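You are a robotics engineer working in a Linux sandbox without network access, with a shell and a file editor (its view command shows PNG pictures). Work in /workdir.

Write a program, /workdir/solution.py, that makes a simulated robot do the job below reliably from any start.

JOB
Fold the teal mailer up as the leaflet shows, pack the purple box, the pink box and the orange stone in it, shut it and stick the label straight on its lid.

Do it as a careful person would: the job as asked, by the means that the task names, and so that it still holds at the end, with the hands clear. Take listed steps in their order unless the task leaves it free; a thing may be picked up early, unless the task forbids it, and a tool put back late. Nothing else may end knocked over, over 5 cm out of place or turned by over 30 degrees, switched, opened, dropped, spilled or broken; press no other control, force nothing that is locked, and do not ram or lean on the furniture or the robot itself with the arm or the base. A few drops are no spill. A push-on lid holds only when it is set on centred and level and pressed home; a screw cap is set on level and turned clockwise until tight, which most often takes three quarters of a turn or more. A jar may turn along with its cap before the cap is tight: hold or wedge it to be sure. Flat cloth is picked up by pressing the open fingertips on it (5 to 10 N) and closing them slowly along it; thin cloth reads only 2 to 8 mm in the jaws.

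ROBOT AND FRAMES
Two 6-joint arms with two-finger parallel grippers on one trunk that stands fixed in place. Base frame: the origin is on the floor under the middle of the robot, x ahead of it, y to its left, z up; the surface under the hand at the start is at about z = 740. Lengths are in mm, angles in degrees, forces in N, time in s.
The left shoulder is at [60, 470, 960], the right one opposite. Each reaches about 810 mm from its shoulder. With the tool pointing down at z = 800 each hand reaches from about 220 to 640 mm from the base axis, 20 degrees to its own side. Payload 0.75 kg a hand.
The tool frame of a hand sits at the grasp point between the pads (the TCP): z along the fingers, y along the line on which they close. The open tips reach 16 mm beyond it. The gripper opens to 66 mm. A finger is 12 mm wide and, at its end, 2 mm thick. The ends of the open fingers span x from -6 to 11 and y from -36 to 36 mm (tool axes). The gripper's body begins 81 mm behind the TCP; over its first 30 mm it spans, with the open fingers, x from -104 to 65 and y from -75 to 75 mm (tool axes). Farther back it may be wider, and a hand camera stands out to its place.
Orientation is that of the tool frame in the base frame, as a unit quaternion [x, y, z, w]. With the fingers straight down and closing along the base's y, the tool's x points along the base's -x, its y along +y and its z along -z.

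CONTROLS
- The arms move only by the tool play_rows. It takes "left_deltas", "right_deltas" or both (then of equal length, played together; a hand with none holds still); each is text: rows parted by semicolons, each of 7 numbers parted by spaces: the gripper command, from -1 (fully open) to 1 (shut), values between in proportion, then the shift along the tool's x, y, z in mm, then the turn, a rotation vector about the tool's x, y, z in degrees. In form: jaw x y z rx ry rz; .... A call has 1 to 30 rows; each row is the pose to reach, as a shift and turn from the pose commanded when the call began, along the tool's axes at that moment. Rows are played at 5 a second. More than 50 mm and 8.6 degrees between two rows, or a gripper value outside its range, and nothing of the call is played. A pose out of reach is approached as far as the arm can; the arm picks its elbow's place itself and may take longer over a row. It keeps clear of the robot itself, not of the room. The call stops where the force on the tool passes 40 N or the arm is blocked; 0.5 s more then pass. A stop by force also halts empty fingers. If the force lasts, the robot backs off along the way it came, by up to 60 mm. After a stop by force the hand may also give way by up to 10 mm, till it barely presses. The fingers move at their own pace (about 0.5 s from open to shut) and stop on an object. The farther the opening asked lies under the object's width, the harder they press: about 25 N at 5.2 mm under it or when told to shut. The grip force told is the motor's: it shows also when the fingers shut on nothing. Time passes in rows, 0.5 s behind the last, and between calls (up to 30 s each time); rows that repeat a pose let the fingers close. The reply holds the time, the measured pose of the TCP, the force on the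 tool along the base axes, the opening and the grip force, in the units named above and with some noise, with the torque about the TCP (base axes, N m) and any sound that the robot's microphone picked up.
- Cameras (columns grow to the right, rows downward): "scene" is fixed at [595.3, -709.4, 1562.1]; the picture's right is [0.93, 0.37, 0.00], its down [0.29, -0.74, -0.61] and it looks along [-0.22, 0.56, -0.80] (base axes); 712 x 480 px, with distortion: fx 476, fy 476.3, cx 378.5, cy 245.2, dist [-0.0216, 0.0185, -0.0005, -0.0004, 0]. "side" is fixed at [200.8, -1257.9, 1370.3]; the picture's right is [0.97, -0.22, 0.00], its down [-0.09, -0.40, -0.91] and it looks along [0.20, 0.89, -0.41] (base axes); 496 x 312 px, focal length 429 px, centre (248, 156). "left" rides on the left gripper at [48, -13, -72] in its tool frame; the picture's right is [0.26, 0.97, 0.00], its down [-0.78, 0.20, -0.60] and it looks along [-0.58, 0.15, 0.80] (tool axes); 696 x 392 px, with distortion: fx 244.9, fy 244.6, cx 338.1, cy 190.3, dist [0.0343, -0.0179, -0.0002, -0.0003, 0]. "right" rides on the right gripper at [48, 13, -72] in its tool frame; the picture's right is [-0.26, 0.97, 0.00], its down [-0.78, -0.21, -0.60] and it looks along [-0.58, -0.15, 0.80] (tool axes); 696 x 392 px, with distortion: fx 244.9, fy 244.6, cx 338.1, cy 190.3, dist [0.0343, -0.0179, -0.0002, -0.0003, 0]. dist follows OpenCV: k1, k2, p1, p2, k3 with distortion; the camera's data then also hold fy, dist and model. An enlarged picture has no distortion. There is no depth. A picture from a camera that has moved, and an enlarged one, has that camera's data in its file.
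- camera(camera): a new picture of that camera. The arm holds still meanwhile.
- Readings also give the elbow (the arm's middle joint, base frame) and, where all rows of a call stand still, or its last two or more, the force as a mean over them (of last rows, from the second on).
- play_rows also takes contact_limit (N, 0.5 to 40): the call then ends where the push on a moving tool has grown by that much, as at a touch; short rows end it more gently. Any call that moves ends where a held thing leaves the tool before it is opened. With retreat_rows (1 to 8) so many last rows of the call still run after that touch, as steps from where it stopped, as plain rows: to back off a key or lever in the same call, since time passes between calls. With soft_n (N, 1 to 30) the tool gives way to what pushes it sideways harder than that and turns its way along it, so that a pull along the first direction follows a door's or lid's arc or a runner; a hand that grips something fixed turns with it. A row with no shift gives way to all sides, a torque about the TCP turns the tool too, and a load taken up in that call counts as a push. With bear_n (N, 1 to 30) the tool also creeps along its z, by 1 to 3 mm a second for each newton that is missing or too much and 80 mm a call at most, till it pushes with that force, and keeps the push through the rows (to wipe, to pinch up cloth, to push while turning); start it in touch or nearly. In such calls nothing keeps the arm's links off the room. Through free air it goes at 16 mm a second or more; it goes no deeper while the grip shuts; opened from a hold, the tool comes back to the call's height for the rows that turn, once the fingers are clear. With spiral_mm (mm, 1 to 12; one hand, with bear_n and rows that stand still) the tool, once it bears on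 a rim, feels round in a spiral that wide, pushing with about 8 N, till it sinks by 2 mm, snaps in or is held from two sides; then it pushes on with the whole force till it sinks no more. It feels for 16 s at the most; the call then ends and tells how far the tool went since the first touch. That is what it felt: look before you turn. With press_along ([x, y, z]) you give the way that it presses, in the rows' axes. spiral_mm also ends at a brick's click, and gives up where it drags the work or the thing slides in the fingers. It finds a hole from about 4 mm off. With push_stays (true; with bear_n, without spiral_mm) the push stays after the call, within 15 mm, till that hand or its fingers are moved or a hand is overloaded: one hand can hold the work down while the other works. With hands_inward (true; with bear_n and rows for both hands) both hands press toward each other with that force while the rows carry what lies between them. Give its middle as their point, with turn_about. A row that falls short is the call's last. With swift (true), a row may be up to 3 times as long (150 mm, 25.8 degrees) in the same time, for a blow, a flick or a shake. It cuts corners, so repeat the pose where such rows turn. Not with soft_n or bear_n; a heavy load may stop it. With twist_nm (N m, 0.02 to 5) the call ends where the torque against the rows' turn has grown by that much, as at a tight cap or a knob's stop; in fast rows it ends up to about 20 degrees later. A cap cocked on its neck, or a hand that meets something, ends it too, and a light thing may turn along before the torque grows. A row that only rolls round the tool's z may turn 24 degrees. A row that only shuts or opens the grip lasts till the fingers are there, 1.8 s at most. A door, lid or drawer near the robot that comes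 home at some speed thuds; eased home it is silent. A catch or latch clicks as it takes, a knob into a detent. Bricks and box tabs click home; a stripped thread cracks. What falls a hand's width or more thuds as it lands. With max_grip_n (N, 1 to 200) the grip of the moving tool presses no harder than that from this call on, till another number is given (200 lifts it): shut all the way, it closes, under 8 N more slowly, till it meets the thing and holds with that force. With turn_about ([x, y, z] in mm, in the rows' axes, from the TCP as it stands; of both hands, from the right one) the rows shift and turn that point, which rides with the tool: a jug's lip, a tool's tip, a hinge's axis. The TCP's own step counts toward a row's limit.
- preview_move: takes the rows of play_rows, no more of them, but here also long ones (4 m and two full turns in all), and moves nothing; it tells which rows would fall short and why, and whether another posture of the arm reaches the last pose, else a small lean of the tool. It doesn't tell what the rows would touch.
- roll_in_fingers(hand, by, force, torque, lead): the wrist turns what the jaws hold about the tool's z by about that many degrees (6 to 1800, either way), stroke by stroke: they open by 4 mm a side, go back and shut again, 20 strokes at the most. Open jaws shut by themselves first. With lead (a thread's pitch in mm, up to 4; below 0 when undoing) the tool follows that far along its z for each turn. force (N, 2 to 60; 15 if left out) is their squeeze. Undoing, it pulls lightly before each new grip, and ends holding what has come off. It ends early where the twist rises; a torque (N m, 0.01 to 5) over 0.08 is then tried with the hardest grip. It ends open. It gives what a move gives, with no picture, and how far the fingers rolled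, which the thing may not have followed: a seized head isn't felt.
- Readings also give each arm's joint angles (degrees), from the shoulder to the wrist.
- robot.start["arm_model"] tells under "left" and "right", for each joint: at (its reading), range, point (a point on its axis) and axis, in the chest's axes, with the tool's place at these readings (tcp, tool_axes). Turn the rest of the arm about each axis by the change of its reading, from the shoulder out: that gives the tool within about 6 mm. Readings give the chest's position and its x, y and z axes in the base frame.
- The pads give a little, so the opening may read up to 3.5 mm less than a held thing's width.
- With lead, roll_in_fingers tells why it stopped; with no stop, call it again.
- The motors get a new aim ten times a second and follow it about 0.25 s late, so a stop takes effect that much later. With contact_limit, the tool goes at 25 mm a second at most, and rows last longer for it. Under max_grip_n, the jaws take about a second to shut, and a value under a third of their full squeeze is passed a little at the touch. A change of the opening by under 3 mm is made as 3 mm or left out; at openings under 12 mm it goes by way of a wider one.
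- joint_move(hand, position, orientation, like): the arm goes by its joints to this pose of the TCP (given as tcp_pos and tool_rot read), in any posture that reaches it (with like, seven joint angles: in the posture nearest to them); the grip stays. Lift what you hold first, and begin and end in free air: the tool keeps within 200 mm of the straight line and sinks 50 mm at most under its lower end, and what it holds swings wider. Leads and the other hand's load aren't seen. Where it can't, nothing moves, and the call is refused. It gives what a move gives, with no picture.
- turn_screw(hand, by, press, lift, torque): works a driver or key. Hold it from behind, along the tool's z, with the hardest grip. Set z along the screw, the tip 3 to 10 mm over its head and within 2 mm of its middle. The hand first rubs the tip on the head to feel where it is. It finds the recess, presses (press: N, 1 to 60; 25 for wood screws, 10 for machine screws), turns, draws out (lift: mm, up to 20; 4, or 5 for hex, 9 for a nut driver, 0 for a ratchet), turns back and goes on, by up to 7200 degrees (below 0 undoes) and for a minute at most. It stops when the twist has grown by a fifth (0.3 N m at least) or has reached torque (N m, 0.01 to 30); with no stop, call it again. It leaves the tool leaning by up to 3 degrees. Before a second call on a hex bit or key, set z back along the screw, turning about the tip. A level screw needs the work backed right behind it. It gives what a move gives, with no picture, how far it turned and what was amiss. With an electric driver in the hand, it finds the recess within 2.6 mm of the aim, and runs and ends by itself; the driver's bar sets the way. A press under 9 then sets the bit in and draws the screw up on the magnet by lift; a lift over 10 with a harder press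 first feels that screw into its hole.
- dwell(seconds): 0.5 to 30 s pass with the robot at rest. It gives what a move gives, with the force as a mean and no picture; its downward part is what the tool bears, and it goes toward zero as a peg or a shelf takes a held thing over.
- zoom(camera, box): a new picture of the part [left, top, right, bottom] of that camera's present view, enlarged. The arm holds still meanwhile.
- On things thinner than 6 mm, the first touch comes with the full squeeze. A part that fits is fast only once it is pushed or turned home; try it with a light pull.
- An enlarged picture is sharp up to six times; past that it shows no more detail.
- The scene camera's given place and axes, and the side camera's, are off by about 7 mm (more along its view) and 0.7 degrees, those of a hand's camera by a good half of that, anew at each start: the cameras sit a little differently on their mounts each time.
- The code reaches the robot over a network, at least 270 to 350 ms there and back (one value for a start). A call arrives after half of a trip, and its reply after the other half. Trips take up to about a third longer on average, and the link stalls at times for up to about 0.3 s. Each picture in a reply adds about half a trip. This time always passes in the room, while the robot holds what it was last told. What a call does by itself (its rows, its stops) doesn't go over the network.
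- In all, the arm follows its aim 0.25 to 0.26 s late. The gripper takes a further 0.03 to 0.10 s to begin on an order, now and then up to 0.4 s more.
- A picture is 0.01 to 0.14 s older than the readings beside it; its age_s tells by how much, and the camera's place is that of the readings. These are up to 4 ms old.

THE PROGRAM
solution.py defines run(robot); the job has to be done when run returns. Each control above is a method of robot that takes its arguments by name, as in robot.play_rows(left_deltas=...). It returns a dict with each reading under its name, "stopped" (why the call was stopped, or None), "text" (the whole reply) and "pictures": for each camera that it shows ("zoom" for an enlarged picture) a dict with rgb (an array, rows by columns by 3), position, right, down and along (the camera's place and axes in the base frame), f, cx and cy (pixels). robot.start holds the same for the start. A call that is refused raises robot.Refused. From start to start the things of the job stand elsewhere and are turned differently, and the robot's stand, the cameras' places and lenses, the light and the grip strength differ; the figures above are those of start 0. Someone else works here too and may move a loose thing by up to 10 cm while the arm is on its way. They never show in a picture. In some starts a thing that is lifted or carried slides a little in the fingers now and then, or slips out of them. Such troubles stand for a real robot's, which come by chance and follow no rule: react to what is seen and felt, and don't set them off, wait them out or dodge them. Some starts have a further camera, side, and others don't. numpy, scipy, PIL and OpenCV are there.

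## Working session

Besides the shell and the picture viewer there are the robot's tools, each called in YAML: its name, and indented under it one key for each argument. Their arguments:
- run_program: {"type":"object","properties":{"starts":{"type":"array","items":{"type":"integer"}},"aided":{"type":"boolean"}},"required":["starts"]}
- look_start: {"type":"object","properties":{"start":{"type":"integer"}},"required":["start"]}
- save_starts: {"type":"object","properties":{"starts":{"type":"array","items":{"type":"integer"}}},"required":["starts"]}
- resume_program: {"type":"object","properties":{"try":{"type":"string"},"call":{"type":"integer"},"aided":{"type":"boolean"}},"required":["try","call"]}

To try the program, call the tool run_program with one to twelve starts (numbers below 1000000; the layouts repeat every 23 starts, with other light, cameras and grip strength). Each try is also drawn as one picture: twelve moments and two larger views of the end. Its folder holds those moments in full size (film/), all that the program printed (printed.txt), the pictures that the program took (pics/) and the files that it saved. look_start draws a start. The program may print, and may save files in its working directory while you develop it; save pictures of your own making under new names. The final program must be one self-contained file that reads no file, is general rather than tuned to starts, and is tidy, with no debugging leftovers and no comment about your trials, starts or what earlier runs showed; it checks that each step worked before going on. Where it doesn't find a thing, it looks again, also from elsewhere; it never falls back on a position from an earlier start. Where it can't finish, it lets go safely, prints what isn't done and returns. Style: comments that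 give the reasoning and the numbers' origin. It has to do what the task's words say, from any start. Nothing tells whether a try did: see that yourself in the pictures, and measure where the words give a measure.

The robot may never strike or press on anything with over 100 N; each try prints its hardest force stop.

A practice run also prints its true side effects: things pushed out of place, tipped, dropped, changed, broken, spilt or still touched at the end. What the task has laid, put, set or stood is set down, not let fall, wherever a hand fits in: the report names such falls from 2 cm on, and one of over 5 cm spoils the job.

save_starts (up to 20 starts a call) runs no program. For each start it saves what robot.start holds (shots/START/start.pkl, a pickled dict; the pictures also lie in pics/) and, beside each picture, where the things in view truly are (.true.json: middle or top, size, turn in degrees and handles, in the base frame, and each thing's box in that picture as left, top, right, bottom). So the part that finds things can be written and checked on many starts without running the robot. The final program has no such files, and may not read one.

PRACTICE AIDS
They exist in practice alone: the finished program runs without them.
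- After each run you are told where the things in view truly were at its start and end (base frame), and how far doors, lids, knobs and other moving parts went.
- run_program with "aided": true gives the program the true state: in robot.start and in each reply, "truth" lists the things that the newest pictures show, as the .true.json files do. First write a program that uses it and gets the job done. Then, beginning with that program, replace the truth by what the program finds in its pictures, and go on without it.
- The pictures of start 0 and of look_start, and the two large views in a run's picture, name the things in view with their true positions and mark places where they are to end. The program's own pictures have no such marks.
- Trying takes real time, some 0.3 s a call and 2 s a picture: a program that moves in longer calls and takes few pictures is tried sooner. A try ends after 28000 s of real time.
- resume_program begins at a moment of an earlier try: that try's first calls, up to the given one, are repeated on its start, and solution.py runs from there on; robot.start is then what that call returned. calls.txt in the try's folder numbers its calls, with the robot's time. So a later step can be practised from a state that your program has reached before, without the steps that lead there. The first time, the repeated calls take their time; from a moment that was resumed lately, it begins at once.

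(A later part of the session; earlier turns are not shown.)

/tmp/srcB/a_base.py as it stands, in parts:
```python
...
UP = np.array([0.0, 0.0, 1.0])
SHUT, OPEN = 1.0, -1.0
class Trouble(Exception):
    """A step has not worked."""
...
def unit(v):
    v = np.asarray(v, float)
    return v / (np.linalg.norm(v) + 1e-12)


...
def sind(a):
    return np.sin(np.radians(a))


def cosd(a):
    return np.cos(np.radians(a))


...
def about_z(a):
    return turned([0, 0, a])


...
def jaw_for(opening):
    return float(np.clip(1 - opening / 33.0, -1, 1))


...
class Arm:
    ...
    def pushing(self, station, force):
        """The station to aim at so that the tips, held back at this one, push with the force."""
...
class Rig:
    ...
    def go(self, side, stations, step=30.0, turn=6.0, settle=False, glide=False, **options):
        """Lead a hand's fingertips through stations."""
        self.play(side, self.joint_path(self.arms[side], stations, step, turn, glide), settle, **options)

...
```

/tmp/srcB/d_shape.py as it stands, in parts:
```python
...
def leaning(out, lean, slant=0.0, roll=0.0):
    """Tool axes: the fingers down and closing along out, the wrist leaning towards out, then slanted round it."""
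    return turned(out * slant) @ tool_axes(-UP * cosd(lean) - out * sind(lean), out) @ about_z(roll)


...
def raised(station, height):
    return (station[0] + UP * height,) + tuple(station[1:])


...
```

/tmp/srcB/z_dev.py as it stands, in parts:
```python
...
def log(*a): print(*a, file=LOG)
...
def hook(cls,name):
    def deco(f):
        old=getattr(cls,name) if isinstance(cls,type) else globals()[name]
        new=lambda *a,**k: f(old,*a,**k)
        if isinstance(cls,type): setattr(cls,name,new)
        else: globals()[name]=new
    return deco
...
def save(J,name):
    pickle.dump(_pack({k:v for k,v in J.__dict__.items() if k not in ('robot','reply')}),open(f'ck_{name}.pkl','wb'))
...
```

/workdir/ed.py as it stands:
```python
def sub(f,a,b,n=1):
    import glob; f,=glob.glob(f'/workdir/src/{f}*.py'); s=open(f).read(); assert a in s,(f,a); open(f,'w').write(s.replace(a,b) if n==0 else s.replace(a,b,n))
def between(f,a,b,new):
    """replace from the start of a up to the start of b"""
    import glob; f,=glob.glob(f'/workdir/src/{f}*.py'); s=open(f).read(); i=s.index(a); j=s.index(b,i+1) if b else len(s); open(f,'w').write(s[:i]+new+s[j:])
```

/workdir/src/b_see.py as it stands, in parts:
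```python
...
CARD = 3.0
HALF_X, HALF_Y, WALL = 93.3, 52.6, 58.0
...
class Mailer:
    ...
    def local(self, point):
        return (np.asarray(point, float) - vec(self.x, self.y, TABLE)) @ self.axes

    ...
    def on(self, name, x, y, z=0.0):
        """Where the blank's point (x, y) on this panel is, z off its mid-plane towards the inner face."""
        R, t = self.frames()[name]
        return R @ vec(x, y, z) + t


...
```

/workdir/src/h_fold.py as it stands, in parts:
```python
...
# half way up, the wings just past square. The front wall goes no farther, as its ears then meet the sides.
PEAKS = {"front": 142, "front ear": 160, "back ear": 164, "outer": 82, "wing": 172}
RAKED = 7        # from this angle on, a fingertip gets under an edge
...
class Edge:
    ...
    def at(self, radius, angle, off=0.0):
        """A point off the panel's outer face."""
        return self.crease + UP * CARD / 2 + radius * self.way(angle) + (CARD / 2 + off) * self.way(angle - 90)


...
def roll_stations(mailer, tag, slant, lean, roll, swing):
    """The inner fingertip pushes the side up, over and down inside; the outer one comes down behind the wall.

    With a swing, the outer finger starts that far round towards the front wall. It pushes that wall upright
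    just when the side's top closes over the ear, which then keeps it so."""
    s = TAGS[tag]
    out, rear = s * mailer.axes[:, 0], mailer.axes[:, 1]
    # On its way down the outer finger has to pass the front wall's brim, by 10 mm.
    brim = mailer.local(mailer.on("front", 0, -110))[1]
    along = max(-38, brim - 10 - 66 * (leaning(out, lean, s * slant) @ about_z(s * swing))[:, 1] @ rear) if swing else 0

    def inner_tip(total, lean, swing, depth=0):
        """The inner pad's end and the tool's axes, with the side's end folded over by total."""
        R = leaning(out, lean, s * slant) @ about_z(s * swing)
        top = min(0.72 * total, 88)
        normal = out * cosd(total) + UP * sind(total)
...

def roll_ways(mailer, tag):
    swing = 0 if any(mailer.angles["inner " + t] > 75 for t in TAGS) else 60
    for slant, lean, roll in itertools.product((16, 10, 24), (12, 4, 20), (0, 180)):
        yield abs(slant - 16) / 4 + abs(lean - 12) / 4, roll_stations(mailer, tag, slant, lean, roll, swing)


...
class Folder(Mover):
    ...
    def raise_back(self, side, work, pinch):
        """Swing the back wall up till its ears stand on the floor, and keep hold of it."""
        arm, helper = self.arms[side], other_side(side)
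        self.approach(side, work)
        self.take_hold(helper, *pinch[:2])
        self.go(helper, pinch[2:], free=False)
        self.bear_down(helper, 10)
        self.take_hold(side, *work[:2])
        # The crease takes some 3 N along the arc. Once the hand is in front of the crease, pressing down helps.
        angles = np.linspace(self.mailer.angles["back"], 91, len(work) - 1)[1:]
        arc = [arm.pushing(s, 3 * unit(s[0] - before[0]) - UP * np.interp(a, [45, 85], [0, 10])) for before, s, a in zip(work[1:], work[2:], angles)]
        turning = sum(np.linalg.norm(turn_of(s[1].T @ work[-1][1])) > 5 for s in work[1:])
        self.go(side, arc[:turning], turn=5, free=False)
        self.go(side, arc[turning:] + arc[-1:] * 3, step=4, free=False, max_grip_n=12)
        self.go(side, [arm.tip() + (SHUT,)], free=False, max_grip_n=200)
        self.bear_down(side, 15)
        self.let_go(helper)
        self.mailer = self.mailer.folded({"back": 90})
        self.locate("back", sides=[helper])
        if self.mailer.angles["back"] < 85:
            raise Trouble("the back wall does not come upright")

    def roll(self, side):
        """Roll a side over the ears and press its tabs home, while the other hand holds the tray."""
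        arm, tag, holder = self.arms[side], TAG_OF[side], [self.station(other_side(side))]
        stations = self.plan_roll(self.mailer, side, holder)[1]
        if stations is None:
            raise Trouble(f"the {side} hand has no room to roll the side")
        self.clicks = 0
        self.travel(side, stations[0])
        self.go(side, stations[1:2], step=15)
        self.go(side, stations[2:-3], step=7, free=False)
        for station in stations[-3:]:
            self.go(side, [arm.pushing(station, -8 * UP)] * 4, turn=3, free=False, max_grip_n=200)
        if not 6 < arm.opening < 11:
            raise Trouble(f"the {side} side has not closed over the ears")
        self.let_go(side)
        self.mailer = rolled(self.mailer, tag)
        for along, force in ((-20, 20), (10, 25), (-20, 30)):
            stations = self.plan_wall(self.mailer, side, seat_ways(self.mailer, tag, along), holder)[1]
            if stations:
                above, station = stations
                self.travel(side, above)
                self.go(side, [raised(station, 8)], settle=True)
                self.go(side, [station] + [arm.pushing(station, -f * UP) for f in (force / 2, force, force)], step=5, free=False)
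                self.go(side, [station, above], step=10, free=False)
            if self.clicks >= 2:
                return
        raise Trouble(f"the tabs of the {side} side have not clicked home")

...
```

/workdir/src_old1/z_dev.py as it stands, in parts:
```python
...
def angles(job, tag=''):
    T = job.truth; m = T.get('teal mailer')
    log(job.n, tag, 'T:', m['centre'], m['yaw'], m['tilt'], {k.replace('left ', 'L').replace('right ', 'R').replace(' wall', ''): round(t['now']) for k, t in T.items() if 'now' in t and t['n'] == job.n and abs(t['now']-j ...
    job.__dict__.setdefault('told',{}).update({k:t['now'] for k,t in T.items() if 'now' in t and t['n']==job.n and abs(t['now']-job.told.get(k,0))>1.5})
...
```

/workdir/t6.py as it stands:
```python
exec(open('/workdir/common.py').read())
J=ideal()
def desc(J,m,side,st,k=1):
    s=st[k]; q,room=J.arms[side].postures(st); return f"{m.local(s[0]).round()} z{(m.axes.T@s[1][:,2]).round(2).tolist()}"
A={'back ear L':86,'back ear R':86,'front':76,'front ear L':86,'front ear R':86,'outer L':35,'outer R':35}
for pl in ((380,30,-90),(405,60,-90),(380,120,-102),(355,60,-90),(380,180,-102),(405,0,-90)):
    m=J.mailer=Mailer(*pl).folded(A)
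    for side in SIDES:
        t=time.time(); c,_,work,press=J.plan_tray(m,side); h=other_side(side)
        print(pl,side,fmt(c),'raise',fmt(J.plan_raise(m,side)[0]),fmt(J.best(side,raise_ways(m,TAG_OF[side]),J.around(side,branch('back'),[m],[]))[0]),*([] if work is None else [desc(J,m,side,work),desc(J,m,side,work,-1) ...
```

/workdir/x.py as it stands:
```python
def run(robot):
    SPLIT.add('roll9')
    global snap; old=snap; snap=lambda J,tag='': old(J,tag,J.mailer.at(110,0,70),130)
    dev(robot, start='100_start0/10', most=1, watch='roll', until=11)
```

```bash
cd /workdir && grep -l click runs/*/log.txt runs/*/printed.txt | head -20; grep -n -i -B2 -A32 "def roll\b\|def roll(" src_old1/*.py dev/*.py 2>/dev/null | head -90
```

```text
runs/058_start22/log.txt
runs/062_start22/log.txt
runs/102_start0/log.txt
runs/102_start0/printed.txt
src_old1/f_fold.py-373-        return [raised(stations[0], 50)] + stations
src_old1/f_fold.py-374-
src_old1/f_fold.py:375:    def roll(self, side, tag, swing):
src_old1/f_fold.py-376-        arm = self.arms[side]
src_old1/f_fold.py-377-        touched = branch("outer " + tag) + ["front ear " + tag, "back ear " + tag, "front"]
src_old1/f_fold.py-378-        above, *path = self.choose(side, self.roll_ways(self.mailer, tag, swing), self.around(side, touched), "roll a side wall")
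src_old1/f_fold.py-379-        self.travel(side, above)
src_old1/f_fold.py-380-        self.go(side, path[:1], step=15)
src_old1/f_fold.py-381-        self.go(side, path[1:-3], step=7, free=False)
src_old1/f_fold.py-382-        self.note(side, "rolled", True)
src_old1/f_fold.py-383-        for station in path[-3:]:
src_old1/f_fold.py-384-            self.go(side, [arm.pushing(station, -8 * UP)] * 4, turn=3, free=False, max_grip_n=200)
src_old1/f_fold.py-385-            self.note(side, "squeeze", True)
src_old1/f_fold.py-386-        closed = 6 < arm.opening < 11
src_old1/f_fold.py-387-        self.let_go(side)
src_old1/f_fold.py-388-        self.mailer = self.mailer.folded({"front": 88, **{f"{name} {tag}": 90 for name in ("front ear", "back ear", "outer", "top", "inner")}})
src_old1/f_fold.py-389-        return closed
src_old1/f_fold.py-390-
src_old1/f_fold.py-391-    def seat_ways(self, mailer, tag):
src_old1/f_fold.py-392-        s = TAGS[tag]
src_old1/f_fold.py-393-        for turn in (90, 60, 120):
src_old1/f_fold.py-394-            for slant in (8, 16):
src_old1/f_fold.py-395-                for roll in (0, 180):
src_old1/f_fold.py-396-                    station = (mailer.at(s * 87.5, -20, 62), leaning(s * mailer.axes[:, 0], 0, s * slant, s * turn + roll), SHUT)
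src_old1/f_fold.py-397-                    yield abs(turn - 90) / 10 + slant / 8, [raised(station, 40), station]
src_old1/f_fold.py-398-
src_old1/f_fold.py-399-    def seat(self, side, tag):
src_old1/f_fold.py-400-        """Press the tabs home through the top of the wall."""
src_old1/f_fold.py-401-        above, station = self.choose(side, self.seat_ways(self.mailer, tag), self.around(side, branch("outer " + tag) + ["front ear " + tag, "back ear " + tag]), "press the tabs home")
src_old1/f_fold.py-402-        self.travel(side, above)
src_old1/f_fold.py-403-        self.go(side, [raised(station, 8)], settle=1)
src_old1/f_fold.py-404-        for force in (10, 20, 30):
src_old1/f_fold.py-405-            self.go(side, [station, self.arms[side].pushing(station, -force * UP)][force>10:], step=5, free=False)
src_old1/f_fold.py-406-            self.note(side, "seat", True)
src_old1/f_fold.py-407-        self.go(side, [station, above], step=10, free=False)
```

```bash
cd /workdir && grep -h -B14 -A3 click runs/058_start22/log.txt | cut -c1-260 | head -50; ls runs | head -80 | tr '\n' ' '; grep -n "PANELS\b" src/b_see.py | head -3; sed -n '/^def panels/,/^PANELS/p' src/b_see.py
```

```text
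     {'front': 82.4, 'back': '-', 'outer L': 87.1, 'top L': 85.0, 'inner L': 25.2, 'front ear L': 90.1}
204 r18 A [-96.4 -28.6  30.6] B [-52.3 -28.3  37.2] aimz 32.0 F [-8.4 -5.6  5.7] o 44.6 2.2 other 15
205 r18 T: [423.0, 2.0, 741.0] -86.0 0 {'Linner': 35, 'Lwall top': 90, 'Louter': 90, 'Lfront ear': 92, 'Lback ear': 91}
     {'front': '-', 'back': '-', 'outer L': 90.4, 'top L': 90.2, 'inner L': 34.7, 'front ear L': 91.5}
  ! 206 ['stopped in row 2 (left hand): the held thing left the tool; the commanded pose is now the measured one'] {}
206 r20 A [-93.8 -28.6  23.8] B [-63.1 -27.7  25.5] aimz 24.0 F [-2.5 -1.4  1.2] o 30.8 0.8 other 3
207 r20 T: [425.0, -1.0, 742.0] -85.0 0 {'Linner': 57, 'Lwall top': 92, 'Lfront ear': 89}
     {'front': '-', 'back': '-', 'outer L': 89.4, 'top L': 92.2, 'inner L': 57.3, 'front ear L': 89.4}
208 r22 A [-92.4 -28.1  29.3] B [-74.  -27.8  29.7] aimz 17.1 F [ 5.6  2.7 -1.9] o 18.4 25.0 other 2
209 r22 T: [427.0, -5.0, 744.0] -85.0 2 {'Linner': 78, 'Lwall top': 87, 'Rback ear': 91, 'Louter': 89}
     {'front': '-', 'back': '-', 'outer L': 88.8, 'top L': 87.1, 'inner L': 77.8, 'front ear L': 89.3}
210 squeeze A [-97.4 -29.1  29. ] B [-79.  -28.9  29.5] aimz 17.1 F [ 3.4  2.5 -1.9] o 18.4 15.5 other 2
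211 squeeze T: [427.0, -4.0, 744.0] -85.0 2 {}
     {'front': '-', 'back': '-', 'outer L': 88.8, 'top L': 86.1, 'inner L': 79.1, 'front ear L': 89.3}
CHECKPOINT click call 211
212 free A [-98.7 -24.8  37.6] B [-70.3 -24.4  38.6] aimz 29.3 F [ 0.9  0.2 -3.6] o 28.4 1.9 other 2
213 free T: [430.0, -3.0, 744.0] -87.0 1 {'Linner': 72, 'Lwall top': 74, 'Rback ear': 90}
     {'front': '-', 'back': '-', 'outer L': 88.5, 'top L': 74.5, 'inner L': 71.9, 'front ear L': 89.2}
003_start2 004_start0 005_start8 006_start3 007_start3 008_start22 009_start22 010_start22 011_start22 012_start22 013_start22 014_start22 015_start22 016_start22 017_start22 018_start22 019_start22 020_start22 021_start22 022_start22 023_start22 024_start22 025_start22 026_start22 027_start22 028_start22 029_start22 030_start22 031_start22 032_start22 033_start22 034_start22 035_start22 036_start22 037_start22 038_start22 039_start22 040_start22 041_start22 042_start22 043_start22 044_start22 045_start22 046_start22 047_start22 048_start22 049_start22 050_start22 051_start22 052_start22 053_start22 054_start22 055_start22 056_start22 057_start22 058_start22 059_start22 060_start22 061_start22 062_start22 063_start22 064_start22 065_start22 066_start22 067_start22 068_start22 069_start22 070_start22 071_start22 072_start22 073_start22 074_start0 075_start0 076_start0 077_start0 078_start0 079_start22 080_start22 081_start23 081_start24 103:PANELS = panels()
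109:    for name, (_, _, _, outline) in PANELS.items():
119:        creases = [(at, way) for other, (parent, at, way, _) in PANELS.items() if parent and name in (parent, other)]
def panels():
    """name: (parent, a point on its crease, the way from the crease into the panel, outline)."""
    made = {
        "floor": (None, (0, 0), (0, 1), mirrored([(HALF_X, -HALF_Y), (HALF_X, HALF_Y)])),
        "front": ("floor", (0, -HALF_Y), (0, -1), mirrored([(0, -100), (7, -103), (10, -110), (91, -110), (91, -HALF_Y)])),
        "back": ("floor", (0, HALF_Y), (0, 1), mirrored([(91, HALF_Y), (91, 111.5)])),
        "lid": ("back", (0, 110.7), (0, 1), mirrored([(83, 111.5), (83, 213)])),
        "flap": ("lid", (0, 211.7), (0, 1), mirrored([(78, 213), (78, 240), (76, 250), (71, 257.5), (63, 262.5), (54, 264)])),
    }
    ear = [(91, 55), (135, 55), (139.5, 59), (139.5, 93), (114, 108), (91, 108.5)]
    for s, tag in ((-1, "L"), (1, "R")):
        for name, parent, crease, outline in (
                ("front ear", "front", 90.0, [(x, -y) for x, y in ear]),
                ("back ear", "back", 90.0, ear),
                ("wing", "lid", 82.0, [(83, 113), (100, 118.5), (110, 126.5), (120, 139), (132, 157), (132, 189), (83, 205)]),
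                ("outer", "floor", HALF_X, [(HALF_X, -54), (152.5, -54), (152.5, 54), (HALF_X, 54)]),
                ("top", "outer " + tag, 151.3, [(152.5, -50), (158.2, -49.7), (158.2, 49.7), (152.5, 50)]),
                ("inner", "top " + tag, 158.2, [(158.2, -49.7), (215.2, -46.7), (215.2, 46.7), (158.2, 49.7)])):
            made[f"{name} {tag}"] = (parent, (s * crease, 0), (s, 0), [(s * x, y) for x, y in outline])
    return {name: (parent, vec(*at, 0), vec(*way, 0), np.array(outline, float))
            for name, (parent, at, way, outline) in made.items()}


PANELS = panels()
```

```bash
cd /workdir && for r in 058 059 060 061 062 063 064; do echo "== $r"; grep -h "T:\|!" runs/${r}_start22/log.txt | grep -i "squeeze\|seat\|free\|rolled\|!\|r2[0-9]" | cut -c1-190 | head -22; done
```

```text
== 058
  ! 206 ['stopped in row 2 (left hand): the held thing left the tool; the commanded pose is now the measured one'] {}
207 r20 T: [425.0, -1.0, 742.0] -85.0 0 {'Linner': 57, 'Lwall top': 92, 'Lfront ear': 89}
209 r22 T: [427.0, -5.0, 744.0] -85.0 2 {'Linner': 78, 'Lwall top': 87, 'Rback ear': 91, 'Louter': 89}
211 squeeze T: [427.0, -4.0, 744.0] -85.0 2 {}
213 free T: [430.0, -3.0, 744.0] -87.0 1 {'Linner': 72, 'Lwall top': 74, 'Rback ear': 90}
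== 059
== 060
228 free T: [433.0, -9.0, 745.0] -84.0 2 {}
== 061
218 free T: [427.0, -5.0, 744.0] -84.0 1 {'Linner': 108}
== 062
196 rolled T: [423.0, -2.0, 741.0] -85.0 0 {'Rwall top': 3, 'Linner': 71, 'Router': 34, 'Rfront ear': 83, 'Lwall top': 88, 'Rback ear': 91, 'Louter': 89, 'Lfront ear': 89, 'Lback ear': 89}
198 squeeze T: [424.0, -3.0, 741.0] -84.0 0 {'Linner': 110, 'Lwall top': 70}
200 squeeze T: [422.0, -1.0, 741.0] -84.0 0 {'Lwall top': 69}
202 squeeze T: [422.0, 0.0, 741.0] -84.0 0 {'Linner': 102, 'Lwall top': 79, 'Louter': 90}
204 free T: [422.0, 0.0, 742.0] -84.0 0 {}
  ! 208 ['heard: click, click'] {'heard': 'click, click'}
209 seat T: [422.0, 0.0, 741.0] -84.0 0 {'Linner': 99, 'Lwall top': 81}
211 seat T: [422.0, 0.0, 741.0] -84.0 0 {'Linner': 91, 'Lwall top': 89}
213 seat T: [422.0, 0.0, 741.0] -84.0 0 {'Linner': 86, 'Lwall top': 94}
215 seated T: [422.0, 0.0, 742.0] -84.0 0 {}
228 rolled T: [424.0, 0.0, 741.0] -84.0 0 {'Rinner': 61, 'Rwall top': 98, 'Router': 89, 'Rfront ear': 89, 'Rback ear': 89}
230 squeeze T: [424.0, 0.0, 741.0] -84.0 0 {'Rinner': 84, 'Rwall top': 83}
232 squeeze T: [423.0, -1.0, 741.0] -84.0 0 {'Rinner': 109, 'Rwall top': 70}
234 squeeze T: [422.0, -1.0, 741.0] -84.0 0 {'Rinner': 101, 'Rwall top': 79}
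  ! 235 ['heard: click, click'] {'heard': 'click, click'}
236 free T: [422.0, -1.0, 741.0] -84.0 0 {}
241 seat T: [423.0, -1.0, 741.0] -84.0 0 {'Rinner': 96, 'Rwall top': 83}
243 seat T: [422.0, -1.0, 741.0] -84.0 0 {'Rinner': 89, 'Rwall top': 92}
245 seat T: [422.0, -1.0, 741.0] -84.0 0 {'Rinner': 86, 'Rwall top': 95}
247 seated T: [422.0, -1.0, 742.0] -84.0 0 {}
== 063
== 064
324 free T: [424.0, 2.0, 741.0] -84.0 0 {}
341 free T: [430.0, -2.0, 741.0] -85.0 0 {'Llid wing': 82}
```

```bash
cd /workdir && for s in 0 1 2 22; do echo == $s; sed -n '/^STEP 4/,/^STEP 7/p' runs/099_start$s/log.txt | grep -v "rec \|shift\|carry\|hold \|plan " | cut -c1-175 | head -24; done
```

```text
== 0
STEP 4 @114 folding the front t=0 cpu=25
    126 loc (404,91,-102) d1 e(0.9,-5.4,-0.1) 520:0.95 beL91/85
    141 sweep5 l A [ -63.8 -102.2    7. ] B [-63.3 -58.2  32.7] lag [ 4.2 -4.4 -1.9] F [ 1. -3. -5.] o 51.0 2.9
    142 sweep6 l A [-63.   33.3  51.2] B [-64.4  -9.9  25.2] lag [ 4.9 -3.8  8.4] F [ -8. -18.  23.] o 50.4 0.5
    143 sweep10 l A [-68.1 -53.  107.7] B [-67.8 -10.1 133. ] lag [ 0.3 -0.6 -1. ] F [ 0.  1. -3.] o 49.8 0.1
    149 loc (407,87,-104) d5 e(0.7,-6.3,-0.4) 550:0.83 fr90/77 feL0/-21 beL90/85 feR0/-21
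STEP 5 @149 folding the front ear L t=0 cpu=37
    165 loc (409,85,-105) d3 e(0.2,-7.4,-0.3) 584:0.82 fr91/77 feL86/79 beL90/85 feR0/-21
STEP 6 @165 folding the front ear R t=0 cpu=39
    181 loc (409,86,-105) d1 e(1.2,-6.0,-1.1) 605:0.88 fr92/78 feL86/79 beL90/85 feR86/76
STEP 7 @181 folding the outer L t=0 cpu=40
== 1
STEP 4 @103 folding the front t=0 cpu=21
    132 sweep5 r A [  37.  -103.3    6.4] B [ 49.9 -58.7  28.5] lag [-4.3 -5.5 -4.6] F [-2. -4. -5.] o 51.4 2.6
  ! 133 stopped in row 17 (left hand): the force on the tool passed its limit at 40 N (the readings are from after the stop); the commanded pose is now the measured one None 
    135 sweep6 r A [49.1 29.4 52.8] B [ 36.1 -14.   31.4] lag [-0.   0.2  0.4] F [1. 2. 2.] o 50.1 0.0
  TROUBLE 135 the right arm stopped short: stopped in row 17 (left hand): the force on the tool passed its limit at 40 N (the readings are from after the stop); the commanded 
    145 loc (384,47,-53) d33 e(3.4,3.4,0.5) 620:0.80 fr105/80 feL0/-4 feR0/-4
STEP 5 @145 folding the front ear L t=0 cpu=27
== 2
STEP 4 @136 folding the front t=0 cpu=30
  ! 144 stopped in row 3 (left hand): the force on the tool passed its limit at 62 N (the readings are from after the stop); the commanded pose is now the measured one None 
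== 22
STEP 4 @101 folding the front t=0 cpu=21
    112 loc (380,29,-78) d1 e(-1.2,0.7,0.5) 530:0.95 beR92/85
    126 sweep5 r A [ 44.4 -94.2   9.6] B [ 50.6 -32.5  32.1] lag [0.  0.8 1.1] F [-3.  3. -4.] o 66.0 0.1
    127 sweep6 r A [55.8 59.7 39.4] B [49.  -1.9 16.9] lag [ 0.1 -0.6 -0.3] F [ 4. -5.  2.] o 66.0 0.0
    128 sweep10 r A [ 49.1 -48.6 108. ] B [ 55.6  13.1 130.3] lag [ 0.9 -0.6 -0.8] F [ 0.  0. -4.] o 66.0 0.1
    134 loc (387,27,-77) d8 e(-1.5,0.5,0.0) 544:0.93 beR92/85
  TROUBLE 134 the front has not stayed up ['crease']
    144 loc (388,28,-77) d0 e(-1.1,0.6,0.0) 536:0.93 beR91/85
    159 sweep5 r A [  41.  -101.9    5.2] B [ 45.8 -39.9  27.3] lag [-4.1 -6.6 -3.7] F [-2. -1. -7.] o 66.0 0.0
    160 sweep6 r A [42.1 50.6 50.4] B [ 37.9 -11.2  27.6] lag [-12.4  -9.6  10.5] F [ 11. -16.  19.] o 66.0 0.1
    161 sweep10 r A [ 47.1 -49.4 108.2] B [ 53.3  12.5 130.5] lag [-1.3 -1.1 -0.6] F [-1.  1. -3.] o 66.0 0.0
    167 loc (396,30,-75) d8 e(0.5,-0.2,0.0) 613:0.80 fr88/76 feL0/-13 feR0/-13 beR89/85
STEP 5 @167 folding the front ear L t=0 cpu=35
    183 loc (400,31,-76) d5 e(1.3,0.6,0.3) 609:0.84 fr88/76 feL86/82 beL87/86 feR0/-12
STEP 6 @183 folding the front ear R t=0 cpu=37
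    198 loc (402,32,-75) d2 e(1.0,-0.5,-0.2) 611:0.85 fr91/76 feR86/78 beR89/85
STEP 7 @198 folding the outer L t=0 cpu=38
```

```bash
cd /workdir && cat > /tmp/e.py <<'E'
from ed import *
sub('h_','"front ear": 160, "back ear": 164,','"front ear": 163, "back ear": 170,')
sub('h_','''        # The crease takes some 3 N along the arc. Once the hand is in front of the crease, pressing down helps.
''','''        # The crease takes some 3 N along the arc, the ear's turning in the pads as much again. Once the hand is
        # in front of the crease, pressing down helps.
''')
sub('h_','''        arc = [arm.pushing(s, 3 * unit(s[0] - before[0]) - UP * np.interp(a, [45, 85], [0, 10])) for before, s, a in zip(work[1:], work[2:], angles)]
''','''        arc = [arm.pushing(s, np.interp(a, [45, 55, 80, 91], [3, 6, 6, 3]) * unit(s[0] - before[0]) - UP * np.interp(a, [45, 85], [0, 10]))
               for before, s, a in zip(work[1:], work[2:], angles)]
''')
between('h_','''    # On its way down the outer finger has to pass''','''def roll_ways''','''    # On its way down the swung outer finger has to pass the front wall's brim, by 10 mm. Unswung, the hand
    # keeps 8 mm in front of the middle, where the slanted fingers fit in between the walls.
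    brim = mailer.local(mailer.on("front", 0, -110))[1]
    forward = max(-38, brim - 10 - 66 * (leaning(out, lean, s * slant) @ about_z(s * 60))[:, 1] @ rear)

    def inner_tip(total, lean, swing, depth=0):
        """The inner pad's end and the tool's axes, with the side's end folded over by total."""
        R = leaning(out, lean, s * slant) @ about_z(s * swing)
        top = min(0.72 * total, 88)
        normal = out * cosd(total) + UP * sind(total)
        x, z = HALF_X - 7 * sind(top) - 43 * sind(total), 59.5 + 7 * cosd(top) + 43 * cosd(total)
        reach = (4.85 + 0.35 * depth) * abs(R[:, 0] @ normal) + (2.2 + 0.39 * depth) * max(0, R[:, 1] @ normal)
        return mailer.at(s * x, np.interp(swing, [0, 60], [-8, forward]), z) + normal * (CARD / 2 + reach), R

    def station(pad, R, opening):
        return pad + R[:, 1] * opening / 2, R @ about_z(roll), jaw_for(opening)

    def to_front(pad, R):
        """The outer finger aims 8 mm beyond the upright wall, as the arm gives that much."""
        opening = (mailer.local(pad)[1] + 54 + 4.85 * abs(R[:, 0] @ rear)) / -(R[:, 1] @ rear)
        return station(pad + 8 * rear, R, opening)

    def to_side(pad, R, spare):
        return station(pad, R, min(66, (95 + spare - s * mailer.local(pad)[0]) / (R[:, 1] @ out)))

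    # At first the side's edge rides on the finger's back, 14 mm from its end.
    pad, R = inner_tip(0, lean, swing, 14)
    pad = pad - out * 14 * sind(lean)
    stations = [station(pad + 122 * (out * cosd(a) + UP * (sind(a) - 1)), R, 20) for a in np.linspace(mailer.angles["outer " + tag] - 6, 90, 6)]
    stations += [station(*inner_tip(total, lean, swing), opening) for total, opening in ((20, 45), (40, 66), (60, 66), (80, 66), (94, 66))]
    if swing:
        stations += [to_front(*inner_tip(total, lean, swing)) for total in (94, 94, 94, 105, 118, 130, 130)]
        stations += [station(*inner_tip(130, lean, swing * f), 66) for f in (1, 1, 0.67, 0.33)]
    for total, spare in ((130 if swing else 115, 8), (130, 1), (140, 0), (152, 0), (162, 0)):
        stations.append(to_side(*inner_tip(total, np.interp(total, [130, 162], [lean, 4]), 0), spare))
    # Rocking the shut jaws lifts the tabs over the floor and brings them over their slots.
    stations += [(mailer.at(s * 90, -8, z), leaning(out, lean, s * slant, roll), SHUT) for lean, z in ((4, 20), (8, 20), (-4, 20), (-4, 10))]
    return [raised(stations[0], 50)] + stations


''')
sub('h_','''        self.go(side, stations[2:-3], step=7, free=False)
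        for station in stations[-3:]:
            self.go(side, [arm.pushing(station, -8 * UP)] * 4, turn=3, free=False, max_grip_n=200)
        if not 6 < arm.opening < 11:
            raise Trouble(f"the {side} side has not closed over the ears")
''','''        self.go(side, stations[2:-4], step=7, free=False)
        for station in stations[-4:-1]:
            self.go(side, [arm.pushing(station, -6 * UP)] * 4, turn=3, free=False, max_grip_n=200)
        if not 6 < arm.opening < 11:
            raise Trouble(f"the {side} side has not closed over the ears")
        # Eased, the jaws slide down the wall and drag the tabs into their slots.
        self.go(side, [arm.pushing(stations[-1], -14 * UP)] * 4, step=3, free=False, max_grip_n=8)
''')
E
PYTHONPATH=. python3 /tmp/e.py; cat >> src/z_dev.py <<'E'
@hook(Folder,'raise_back')
def _(old,J,side,*a): old(J,side,*a); J.holder=side; save(J,'r'); log(f'RAISED @{J.n} {side}')
E
sed -n 1,12p ed.py; grep -n "def roll_ways" -B3 -A5 src/h_fold.py; python3 t6.py | cut -c1-60
echo "def run(robot): dev(robot, most=1, watch='roll', trace='raise_back', until=11)" > x.py; python3 build.py x.py
```

```text
def sub(f,a,b,n=1):
    import glob; f,=glob.glob(f'/workdir/src/{f}*.py'); s=open(f).read(); assert a in s,(f,a); open(f,'w').write(s.replace(a,b) if n==0 else s.replace(a,b,n))
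def between(f,a,b,new):
    """replace from the start of a up to the start of b"""
    import glob; f,=glob.glob(f'/workdir/src/{f}*.py'); s=open(f).read(); i=s.index(a); j=s.index(b,i+1) if b else len(s); open(f,'w').write(s[:i]+new+s[j:])
195-    return [raised(stations[0], 50)] + stations
196-
197-
198:def roll_ways(mailer, tag):
199-    swing = 0 if any(mailer.angles["inner " + t] > 75 for t in TAGS) else 60
200-    for slant, lean, roll in itertools.product((16, 10, 24), (12, 4, 20), (0, 180)):
201-        yield abs(slant - 16) / 4 + abs(lean - 12) / 4, roll_stations(mailer, tag, slant, lean, roll, swing)
202-
203-
(380, 30, -90) left   65 raise   35   34 [-91.  92.  20.] z[
(380, 30, -90) right   82 raise   40   39 [91. 94. 19.] z[-0
(405, 60, -90) left   54 raise   25   34 [-91.  92.  20.] z[
(405, 60, -90) right   -- raise   --   -- 0.9
(380, 120, -102) left   -- raise   22   44 [-91.  91.  20.] 
(380, 120, -102) right   -- raise   --   -- 0.9
(355, 60, -90) left   49 raise   19   29 [-91.  91.  20.] z[
(355, 60, -90) right   92 raise   41   39 [91. 94. 19.] z[-0
(380, 180, -102) left   -- raise   --   -- 0.9
(380, 180, -102) right   -- raise   --   -- 1.0
(405, 0, -90) left   71 raise   40   39 [-91.  94.  19.] z[0
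(405, 0, -90) right   71 raise   40   39 [91. 94. 19.] z[-0.
```

run_program:
  starts: [0,1,2,22]
  aided: true

```text
start 0: the program ran to its end; ended at 762 s after 282 calls; force stops 1, the hardest at 40 N; side effects: parcel left back ear is still touched; parcel right inner is still touched; picture: runs/103_start0/film.png
truly, at the start (base frame, mm): teal mailer middle [381.0, 49.0, 741.0], turned -98.0 degrees; purple box middle [580.0, 199.0, 748.0], turned 20.0 degrees; teal mailer inside top [385.0, 48.0, 743.0], turned -98.0 degrees; pink box middle [355.0, -234.0, 748.0], turned 34.0 degrees; orange stone middle [581.0, -182.0, 749.0], turned 150.0 degrees; label middle [453.0, -355.0, 815.0], turned -90.0 degrees; teal mailer front wall middle [301.0, 59.0, 741.0], turned to -0.0 degrees (shut 90.0, open 0.0); teal mailer left front ear middle [316.0, 171.0, 741.0], turned to -0.0 degrees (shut 90.0, open 0.0); teal mailer left outer wall middle [397.0, 170.0, 741.0], turned to -0.0 degrees (shut 90.0, open 0.0); teal mailer back wall middle [462.0, 38.0, 741.0], turned to -0.0 degrees (shut 90.0, open 0.0); teal mailer right front ear middle [287.0, -53.0, 741.0], turned to -0.0 degrees (shut 90.0, open 0.0); teal mailer right outer wall middle [365.0, -73.0, 741.0], turned to -0.0 degrees (shut 90.0, open 0.0); teal mailer left wall top middle [401.0, 202.0, 741.0], turned to 0.0 degrees (shut 90.0, open 0.0); teal mailer left back ear middle [475.0, 150.0, 741.0], turned to 0.0 degrees (shut 90.0, open 0.0); teal mailer right inner wall middle [357.0, -136.0, 741.0], turned to 0.0 degrees (shut 90.0, open 0.0); teal mailer right wall top middle [361.0, -105.0, 741.0], turned to 0.0 degrees (shut 90.0, open 0.0)
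truly, at the end (base frame, mm): teal mailer middle [409.0, 139.0, 742.0], turned -78.0 degrees; purple box middle [639.0, 289.0, 748.0], turned 0.0 degrees; teal mailer inside top [413.0, 140.0, 743.0], turned -78.0 degrees; pink box middle [320.0, -335.0, 748.0], turned 90.0 degrees; orange stone middle [581.0, -182.0, 749.0], turned 150.0 degrees; label middle [453.0, -355.0, 815.0], turned -90.0 degrees; teal mailer left back ear middle [418.0, 234.0, 768.0], turned to 87.5 degrees (shut 90.0, open 0.0); teal mailer left outer wall middle [384.0, 254.0, 758.0], turned to 35.1 degrees (shut 90.0, open 0.0); teal mailer left wall top middle [379.0, 279.0, 777.0], turned to 1.2 degrees (shut 90.0, open 0.0); teal mailer left front ear middle [349.0, 219.0, 776.0], turned to 88.2 degrees (shut 90.0, open 0.0); teal mailer right inner wall middle [437.0, 9.0, 821.0], turned to 22.7 degrees (shut 90.0, open 0.0); teal mailer left lid wing middle [433.0, 250.0, 851.0], turned to 1.2 degrees (shut 90.0, open 0.0); teal mailer left inner wall middle [373.0, 304.0, 796.0], turned to 1.2 degrees (shut 90.0, open 0.0); teal mailer right wall top middle [436.0, 10.0, 790.0], turned to 15.4 degrees (shut 90.0, open 0.0); teal mailer right front ear middle [387.0, 41.0, 776.0], turned to 85.6 degrees (shut 90.0, open 0.0); teal mailer back wall middle [459.0, 150.0, 771.0], turned to 92.5 degrees (shut 90.0, open 0.0)
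truly, parts that move: teal mailer front wall turns from 90 (shut) to 0 (open) degrees: -0 at the start, -0 to 132.5 on the way, 67.8 at the end; teal mailer left front ear turns from 90 (shut) to 0 (open) degrees: -0 at the start, -0 to 168.9 on the way, 88.2 at the end; teal mailer left outer wall turns from 90 (shut) to 0 (open) degrees: -0 at the start, -3.6 to 77.5 on the way, 35.1 at the end; teal mailer back wall turns from 90 (shut) to 0 (open) degrees: -0 at the start, -0.2 to 92.6 on the way, 92.5 at the end; teal mailer right front ear turns from 90 (shut) to 0 (open) degrees: -0 at the start, -0 to 164 on the way, 85.6 at the end; teal mailer right outer wall turns from 90 (shut) to 0 (open) degrees: -0 at the start, -1.6 to 76.6 on the way, 34.9 at the end; teal mailer left wall top turns from 90 (shut) to 0 (open) degrees: 0 at the start, -0.1 to 7.4 on the way, 1.2 at the end; teal mailer left back ear turns from 90 (shut) to 0 (open) degrees: 0 at the start, 0 to 166.8 on the way, 87.5 at the end
While raising the walls and rolling the sides: the right arm stopped short: stopped in row 29 (right hand): the force on the tool passed its limit at 40 N (the readings are from after the stop); the commanded pose is now the measured one.

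start 1: the program ran to its end; ended at 740 s after 278 calls; force stops 1, the hardest at 40 N; side effects: parcel left back ear is still touched; parcel right inner is still touched; picture: runs/103_start1/film.png
truly, at the start (base frame, mm): teal mailer middle [351.0, 30.0, 741.0], turned -58.0 degrees; purple box middle [395.0, 362.0, 748.0], turned -48.0 degrees; teal mailer inside top [354.0, 32.0, 743.0], turned -58.0 degrees; pink box middle [281.0, -380.0, 748.0], turned -35.0 degrees; orange stone middle [314.0, -218.0, 749.0], turned 92.0 degrees; label middle [472.0, -249.0, 815.0], turned -108.0 degrees; teal mailer left outer wall middle [287.0, 135.0, 741.0], turned to -0.0 degrees (shut 90.0, open 0.0); teal mailer left back ear middle [360.0, 168.0, 741.0], turned to 0.0 degrees (shut 90.0, open 0.0); teal mailer back wall middle [421.0, 73.0, 741.0], turned to -0.0 degrees (shut 90.0, open 0.0); teal mailer left wall top middle [270.0, 162.0, 741.0], turned to 0.0 degrees (shut 90.0, open 0.0); teal mailer left front ear middle [224.0, 84.0, 741.0], turned to -0.0 degrees (shut 90.0, open 0.0); teal mailer left inner wall middle [253.0, 189.0, 741.0], turned to 0.0 degrees (shut 90.0, open 0.0); teal mailer front wall middle [282.0, -12.0, 741.0], turned to -0.0 degrees (shut 90.0, open 0.0); teal mailer left lid wing middle [435.0, 203.0, 741.0], turned to 0.0 degrees (shut 90.0, open 0.0); teal mailer lid middle [489.0, 115.0, 741.0], turned to -0.0 degrees (shut 90.0, open 0.0); label feeder middle [507.0, -260.0, 777.0], turned -108.0 degrees
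truly, at the end (base frame, mm): teal mailer middle [424.0, 163.0, 742.0], turned -76.0 degrees; purple box middle [567.0, 385.0, 748.0], turned 0.0 degrees; teal mailer inside top [428.0, 163.0, 743.0], turned -76.0 degrees; pink box middle [281.0, -380.0, 748.0], turned -35.0 degrees; orange stone middle [409.0, -414.0, 749.0], turned -179.0 degrees; label middle [472.0, -249.0, 815.0], turned -108.0 degrees; teal mailer left back ear middle [430.0, 258.0, 768.0], turned to 87.3 degrees (shut 90.0, open 0.0); teal mailer left outer wall middle [396.0, 277.0, 757.0], turned to 32.5 degrees (shut 90.0, open 0.0); teal mailer left wall top middle [389.0, 303.0, 775.0], turned to 1.3 degrees (shut 90.0, open 0.0); teal mailer left front ear middle [363.0, 240.0, 775.0], turned to 90.3 degrees (shut 90.0, open 0.0); teal mailer right inner wall middle [457.0, 30.0, 821.0], turned to 19.8 degrees (shut 90.0, open 0.0); teal mailer left lid wing middle [445.0, 274.0, 851.0], turned to 1.3 degrees (shut 90.0, open 0.0); teal mailer left inner wall middle [383.0, 329.0, 793.0], turned to 1.3 degrees (shut 90.0, open 0.0); teal mailer right wall top middle [456.0, 35.0, 789.0], turned to 14.1 degrees (shut 90.0, open 0.0); teal mailer right front ear middle [407.0, 64.0, 775.0], turned to 84.8 degrees (shut 90.0, open 0.0); teal mailer back wall middle [474.0, 175.0, 771.0], turned to 92.4 degrees (shut 90.0, open 0.0)
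truly, parts that move: teal mailer left outer wall turns from 90 (shut) to 0 (open) degrees: -0 at the start, -2.6 to 75.3 on the way, 32.5 at the end; teal mailer left back ear turns from 90 (shut) to 0 (open) degrees: 0 at the start, 0 to 172 on the way, 87.3 at the end; teal mailer back wall turns from 90 (shut) to 0 (open) degrees: -0 at the start, -0.1 to 92.6 on the way, 92.4 at the end; teal mailer left wall top turns from 90 (shut) to 0 (open) degrees: 0 at the start, 0 to 8 on the way, 1.3 at the end; teal mailer left front ear turns from 90 (shut) to 0 (open) degrees: -0 at the start, -3.2 to 172 on the way, 90.3 at the end; teal mailer left inner wall turns from 90 (shut) to 0 (open) degrees: 0 at the start, 0 to 7.1 on the way, 1.3 at the end; teal mailer front wall turns from 90 (shut) to 0 (open) degrees: -0 at the start, -0 to 136.9 on the way, 70.5 at the end; teal mailer left lid wing turns from 90 (shut) to 0 (open) degrees: 0 at the start, 0 to 1.9 on the way, 1.3 at the end
While raising the walls and rolling the sides: the right arm stopped short: stopped in row 30 (right hand): the force on the tool passed its limit at 40 N (the readings are from after the stop); the commanded pose is now the measured one.

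start 2: the program ran to its end; ended at 168 s after 66 calls; force stops 1, the hardest at 44 N; side effects: none; picture: runs/103_start2/film.png
truly, at the start (base frame, mm): teal mailer middle [399.0, 59.0, 741.0], turned -20.0 degrees; purple box middle [297.0, 378.0, 748.0], turned 162.0 degrees; teal mailer inside top [400.0, 63.0, 743.0], turned -20.0 degrees; pink box middle [260.0, -95.0, 748.0], turned 17.0 degrees; orange stone middle [294.0, -320.0, 749.0], turned 62.0 degrees; label middle [442.0, -296.0, 815.0], turned -88.0 degrees; teal mailer left outer wall middle [284.0, 102.0, 741.0], turned to -0.0 degrees (shut 90.0, open 0.0); teal mailer left back ear middle [320.0, 174.0, 741.0], turned to 0.0 degrees (shut 90.0, open 0.0); teal mailer left wall top middle [253.0, 113.0, 741.0], turned to 0.0 degrees (shut 90.0, open 0.0); teal mailer back wall middle [427.0, 136.0, 741.0], turned to -0.0 degrees (shut 90.0, open 0.0); teal mailer left front ear middle [265.0, 23.0, 741.0], turned to -0.0 degrees (shut 90.0, open 0.0); teal mailer left inner wall middle [224.0, 124.0, 741.0], turned to 0.0 degrees (shut 90.0, open 0.0); teal mailer front wall middle [371.0, -17.0, 741.0], turned to -0.0 degrees (shut 90.0, open 0.0); teal mailer left lid wing middle [358.0, 247.0, 741.0], turned to 0.0 degrees (shut 90.0, open 0.0); teal mailer lid middle [454.0, 211.0, 741.0], turned to -0.0 degrees (shut 90.0, open 0.0); teal mailer right front ear middle [477.0, -55.0, 741.0], turned to -0.0 degrees (shut 90.0, open 0.0)
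truly, at the end (base frame, mm): teal mailer middle [400.0, 59.0, 742.0], turned -20.0 degrees; purple box middle [297.0, 378.0, 748.0], turned 162.0 degrees; teal mailer inside top [402.0, 62.0, 743.0], turned -20.0 degrees; pink box middle [260.0, -95.0, 748.0], turned 17.0 degrees; orange stone middle [294.0, -320.0, 749.0], turned 62.0 degrees; label middle [442.0, -296.0, 815.0], turned -88.0 degrees; teal mailer left back ear middle [322.0, 172.0, 747.0], turned to 14.5 degrees (shut 90.0, open 0.0); teal mailer left outer wall middle [285.0, 100.0, 742.0], turned to 0.0 degrees (shut 90.0, open 0.0); teal mailer left lid wing middle [358.0, 246.0, 742.0], turned to 0.2 degrees (shut 90.0, open 0.0); teal mailer left wall top middle [255.0, 111.0, 742.0], turned to 0.0 degrees (shut 90.0, open 0.0); teal mailer back wall middle [428.0, 135.0, 741.0], turned to 0.0 degrees (shut 90.0, open 0.0); teal mailer left inner wall middle [225.0, 122.0, 742.0], turned to -0.0 degrees (shut 90.0, open 0.0); teal mailer lid middle [455.0, 210.0, 742.0], turned to 0.0 degrees (shut 90.0, open 0.0); teal mailer left front ear middle [267.0, 21.0, 742.0], turned to 0.0 degrees (shut 90.0, open 0.0); teal mailer front wall middle [373.0, -18.0, 742.0], turned to -0.0 degrees (shut 90.0, open 0.0); teal mailer tuck flap middle [481.0, 282.0, 742.0], turned to -0.0 degrees (shut 90.0, open 0.0)
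truly, parts that move: teal mailer left outer wall turns from 90 (shut) to 0 (open) degrees: -0 at the start, -0 to -0 on the way, 0 at the end; teal mailer left back ear turns from 90 (shut) to 0 (open) degrees: 0 at the start, 0 to 37.8 on the way, 14.5 at the end; teal mailer left wall top turns from 90 (shut) to 0 (open) degrees: 0 at the start, 0 to 0 on the way, 0 at the end; teal mailer back wall turns from 90 (shut) to 0 (open) degrees: -0 at the start, -0 to -0 on the way, 0 at the end; teal mailer left front ear turns from 90 (shut) to 0 (open) degrees: -0 at the start, -0 to -0 on the way, 0 at the end; teal mailer left inner wall turns from 90 (shut) to 0 (open) degrees: 0 at the start, 0 to 0 on the way, -0 at the end; teal mailer front wall turns from 90 (shut) to 0 (open) degrees: -0 at the start, -0 to -0 on the way, -0 at the end; teal mailer left lid wing turns from 90 (shut) to 0 (open) degrees: 0 at the start, 0 to 0.2 on the way, 0.2 at the end
While folding up a first ear: the left arm stopped short: stopped in row 2 (left hand): the force on the tool passed its limit at 44 N (the readings are from after the stop); the commanded pose is now the measured one.

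start 22: the program ran to its end; ended at 791 s after 282 calls; force stops 0; side effects: parcel left back ear is still touched; picture: runs/103_start22/film.png
truly, at the start (base frame, mm): teal mailer middle [352.0, -22.0, 741.0], turned -92.0 degrees; purple box middle [481.0, 242.0, 748.0], turned -166.0 degrees; teal mailer inside top [356.0, -22.0, 743.0], turned -92.0 degrees; pink box middle [259.0, -388.0, 748.0], turned -93.0 degrees; orange stone middle [404.0, -512.0, 749.0], turned -100.0 degrees; label middle [342.0, -363.0, 815.0], turned -90.0 degrees; label feeder middle [379.0, -364.0, 777.0], turned -90.0 degrees; teal mailer right inner wall middle [347.0, -209.0, 741.0], turned to 0.0 degrees (shut 90.0, open 0.0); teal mailer front wall middle [271.0, -20.0, 741.0], turned to -0.0 degrees (shut 90.0, open 0.0); teal mailer right wall top middle [348.0, -177.0, 741.0], turned to 0.0 degrees (shut 90.0, open 0.0); teal mailer left front ear middle [275.0, 93.0, 741.0], turned to -0.0 degrees (shut 90.0, open 0.0); teal mailer left outer wall middle [355.0, 100.0, 741.0], turned to -0.0 degrees (shut 90.0, open 0.0); teal mailer right outer wall middle [349.0, -145.0, 741.0], turned to -0.0 degrees (shut 90.0, open 0.0); teal mailer left wall top middle [356.0, 133.0, 741.0], turned to 0.0 degrees (shut 90.0, open 0.0); teal mailer right front ear middle [269.0, -133.0, 741.0], turned to -0.0 degrees (shut 90.0, open 0.0); teal mailer back wall middle [434.0, -24.0, 741.0], turned to -0.0 degrees (shut 90.0, open 0.0)
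truly, at the end (base frame, mm): teal mailer middle [377.0, 123.0, 742.0], turned -85.0 degrees; purple box middle [594.0, 309.0, 748.0], turned -180.0 degrees; teal mailer inside top [381.0, 123.0, 743.0], turned -85.0 degrees; pink box middle [266.0, -509.0, 748.0], turned 179.0 degrees; orange stone middle [404.0, -512.0, 749.0], turned -100.0 degrees; label middle [342.0, -363.0, 815.0], turned -90.0 degrees; teal mailer left back ear middle [402.0, 217.0, 771.0], turned to 86.3 degrees (shut 90.0, open 0.0); teal mailer left outer wall middle [368.0, 240.0, 758.0], turned to 35.6 degrees (shut 90.0, open 0.0); teal mailer left wall top middle [366.0, 266.0, 777.0], turned to 1.3 degrees (shut 90.0, open 0.0); teal mailer left front ear middle [330.0, 210.0, 775.0], turned to 89.6 degrees (shut 90.0, open 0.0); teal mailer left lid wing middle [431.0, 231.0, 850.0], turned to 1.3 degrees (shut 90.0, open 0.0); teal mailer left inner wall middle [364.0, 291.0, 797.0], turned to 1.3 degrees (shut 90.0, open 0.0); teal mailer back wall middle [432.0, 128.0, 771.0], turned to 84.6 degrees (shut 90.0, open 0.0); teal mailer lid middle [440.0, 129.0, 850.0], turned to 0.3 degrees (shut 90.0, open 0.0); teal mailer front wall middle [316.0, 118.0, 769.0], turned to 70.6 degrees (shut 90.0, open 0.0); teal mailer right inner wall middle [391.0, -45.0, 797.0], turned to 1.3 degrees (shut 90.0, open 0.0)
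truly, parts that move: teal mailer right inner wall turns from 90 (shut) to 0 (open) degrees: 0 at the start, 0 to 7.1 on the way, 1.3 at the end; teal mailer front wall turns from 90 (shut) to 0 (open) degrees: -0 at the start, -0 to 136.7 on the way, 70.6 at the end; teal mailer right wall top turns from 90 (shut) to 0 (open) degrees: 0 at the start, -0.1 to 8 on the way, 1.3 at the end; teal mailer left front ear turns from 90 (shut) to 0 (open) degrees: -0 at the start, -2.9 to 169.4 on the way, 89.6 at the end; teal mailer left outer wall turns from 90 (shut) to 0 (open) degrees: -0 at the start, -0 to 77.5 on the way, 35.6 at the end; teal mailer right outer wall turns from 90 (shut) to 0 (open) degrees: -0 at the start, -2.9 to 75.6 on the way, 34.9 at the end; teal mailer left wall top turns from 90 (shut) to 0 (open) degrees: 0 at the start, 0 to 7.3 on the way, 1.3 at the end; teal mailer right front ear turns from 90 (shut) to 0 (open) degrees: -0 at the start, -2.9 to 165.8 on the way, 87.7 at the end
While raising the walls and rolling the sides: the back wall does not come upright.
```

```bash
cd /workdir; for s in 0 1 2 22; do echo == $s; grep -h TROUBLE runs/103_start$s/log.txt | cut -c1-150;  sed -n '/raise_back13/,$p' runs/103_start$s/log.txt | grep -v 'roll2[0-9]\|roll8\|raise_back14' | sed 's/  */ /g' | cut -c1-130; done
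```

```text
== 0
  TROUBLE 281 the right arm stopped short: stopped in row 29 (right hand): the force on the tool passed its limit at 40 N (the readings are from after
== 1
  TROUBLE 277 the right arm stopped short: stopped in row 30 (right hand): the force on the tool passed its limit at 40 N (the readings are from after
== 2
  TROUBLE 64 the left arm stopped short: stopped in row 2 (left hand): the force on the tool passed its limit at 44 N (the readings are from after the
== 22
  TROUBLE 280 the back wall does not come upright ['build_tray', 'raise_back']
```

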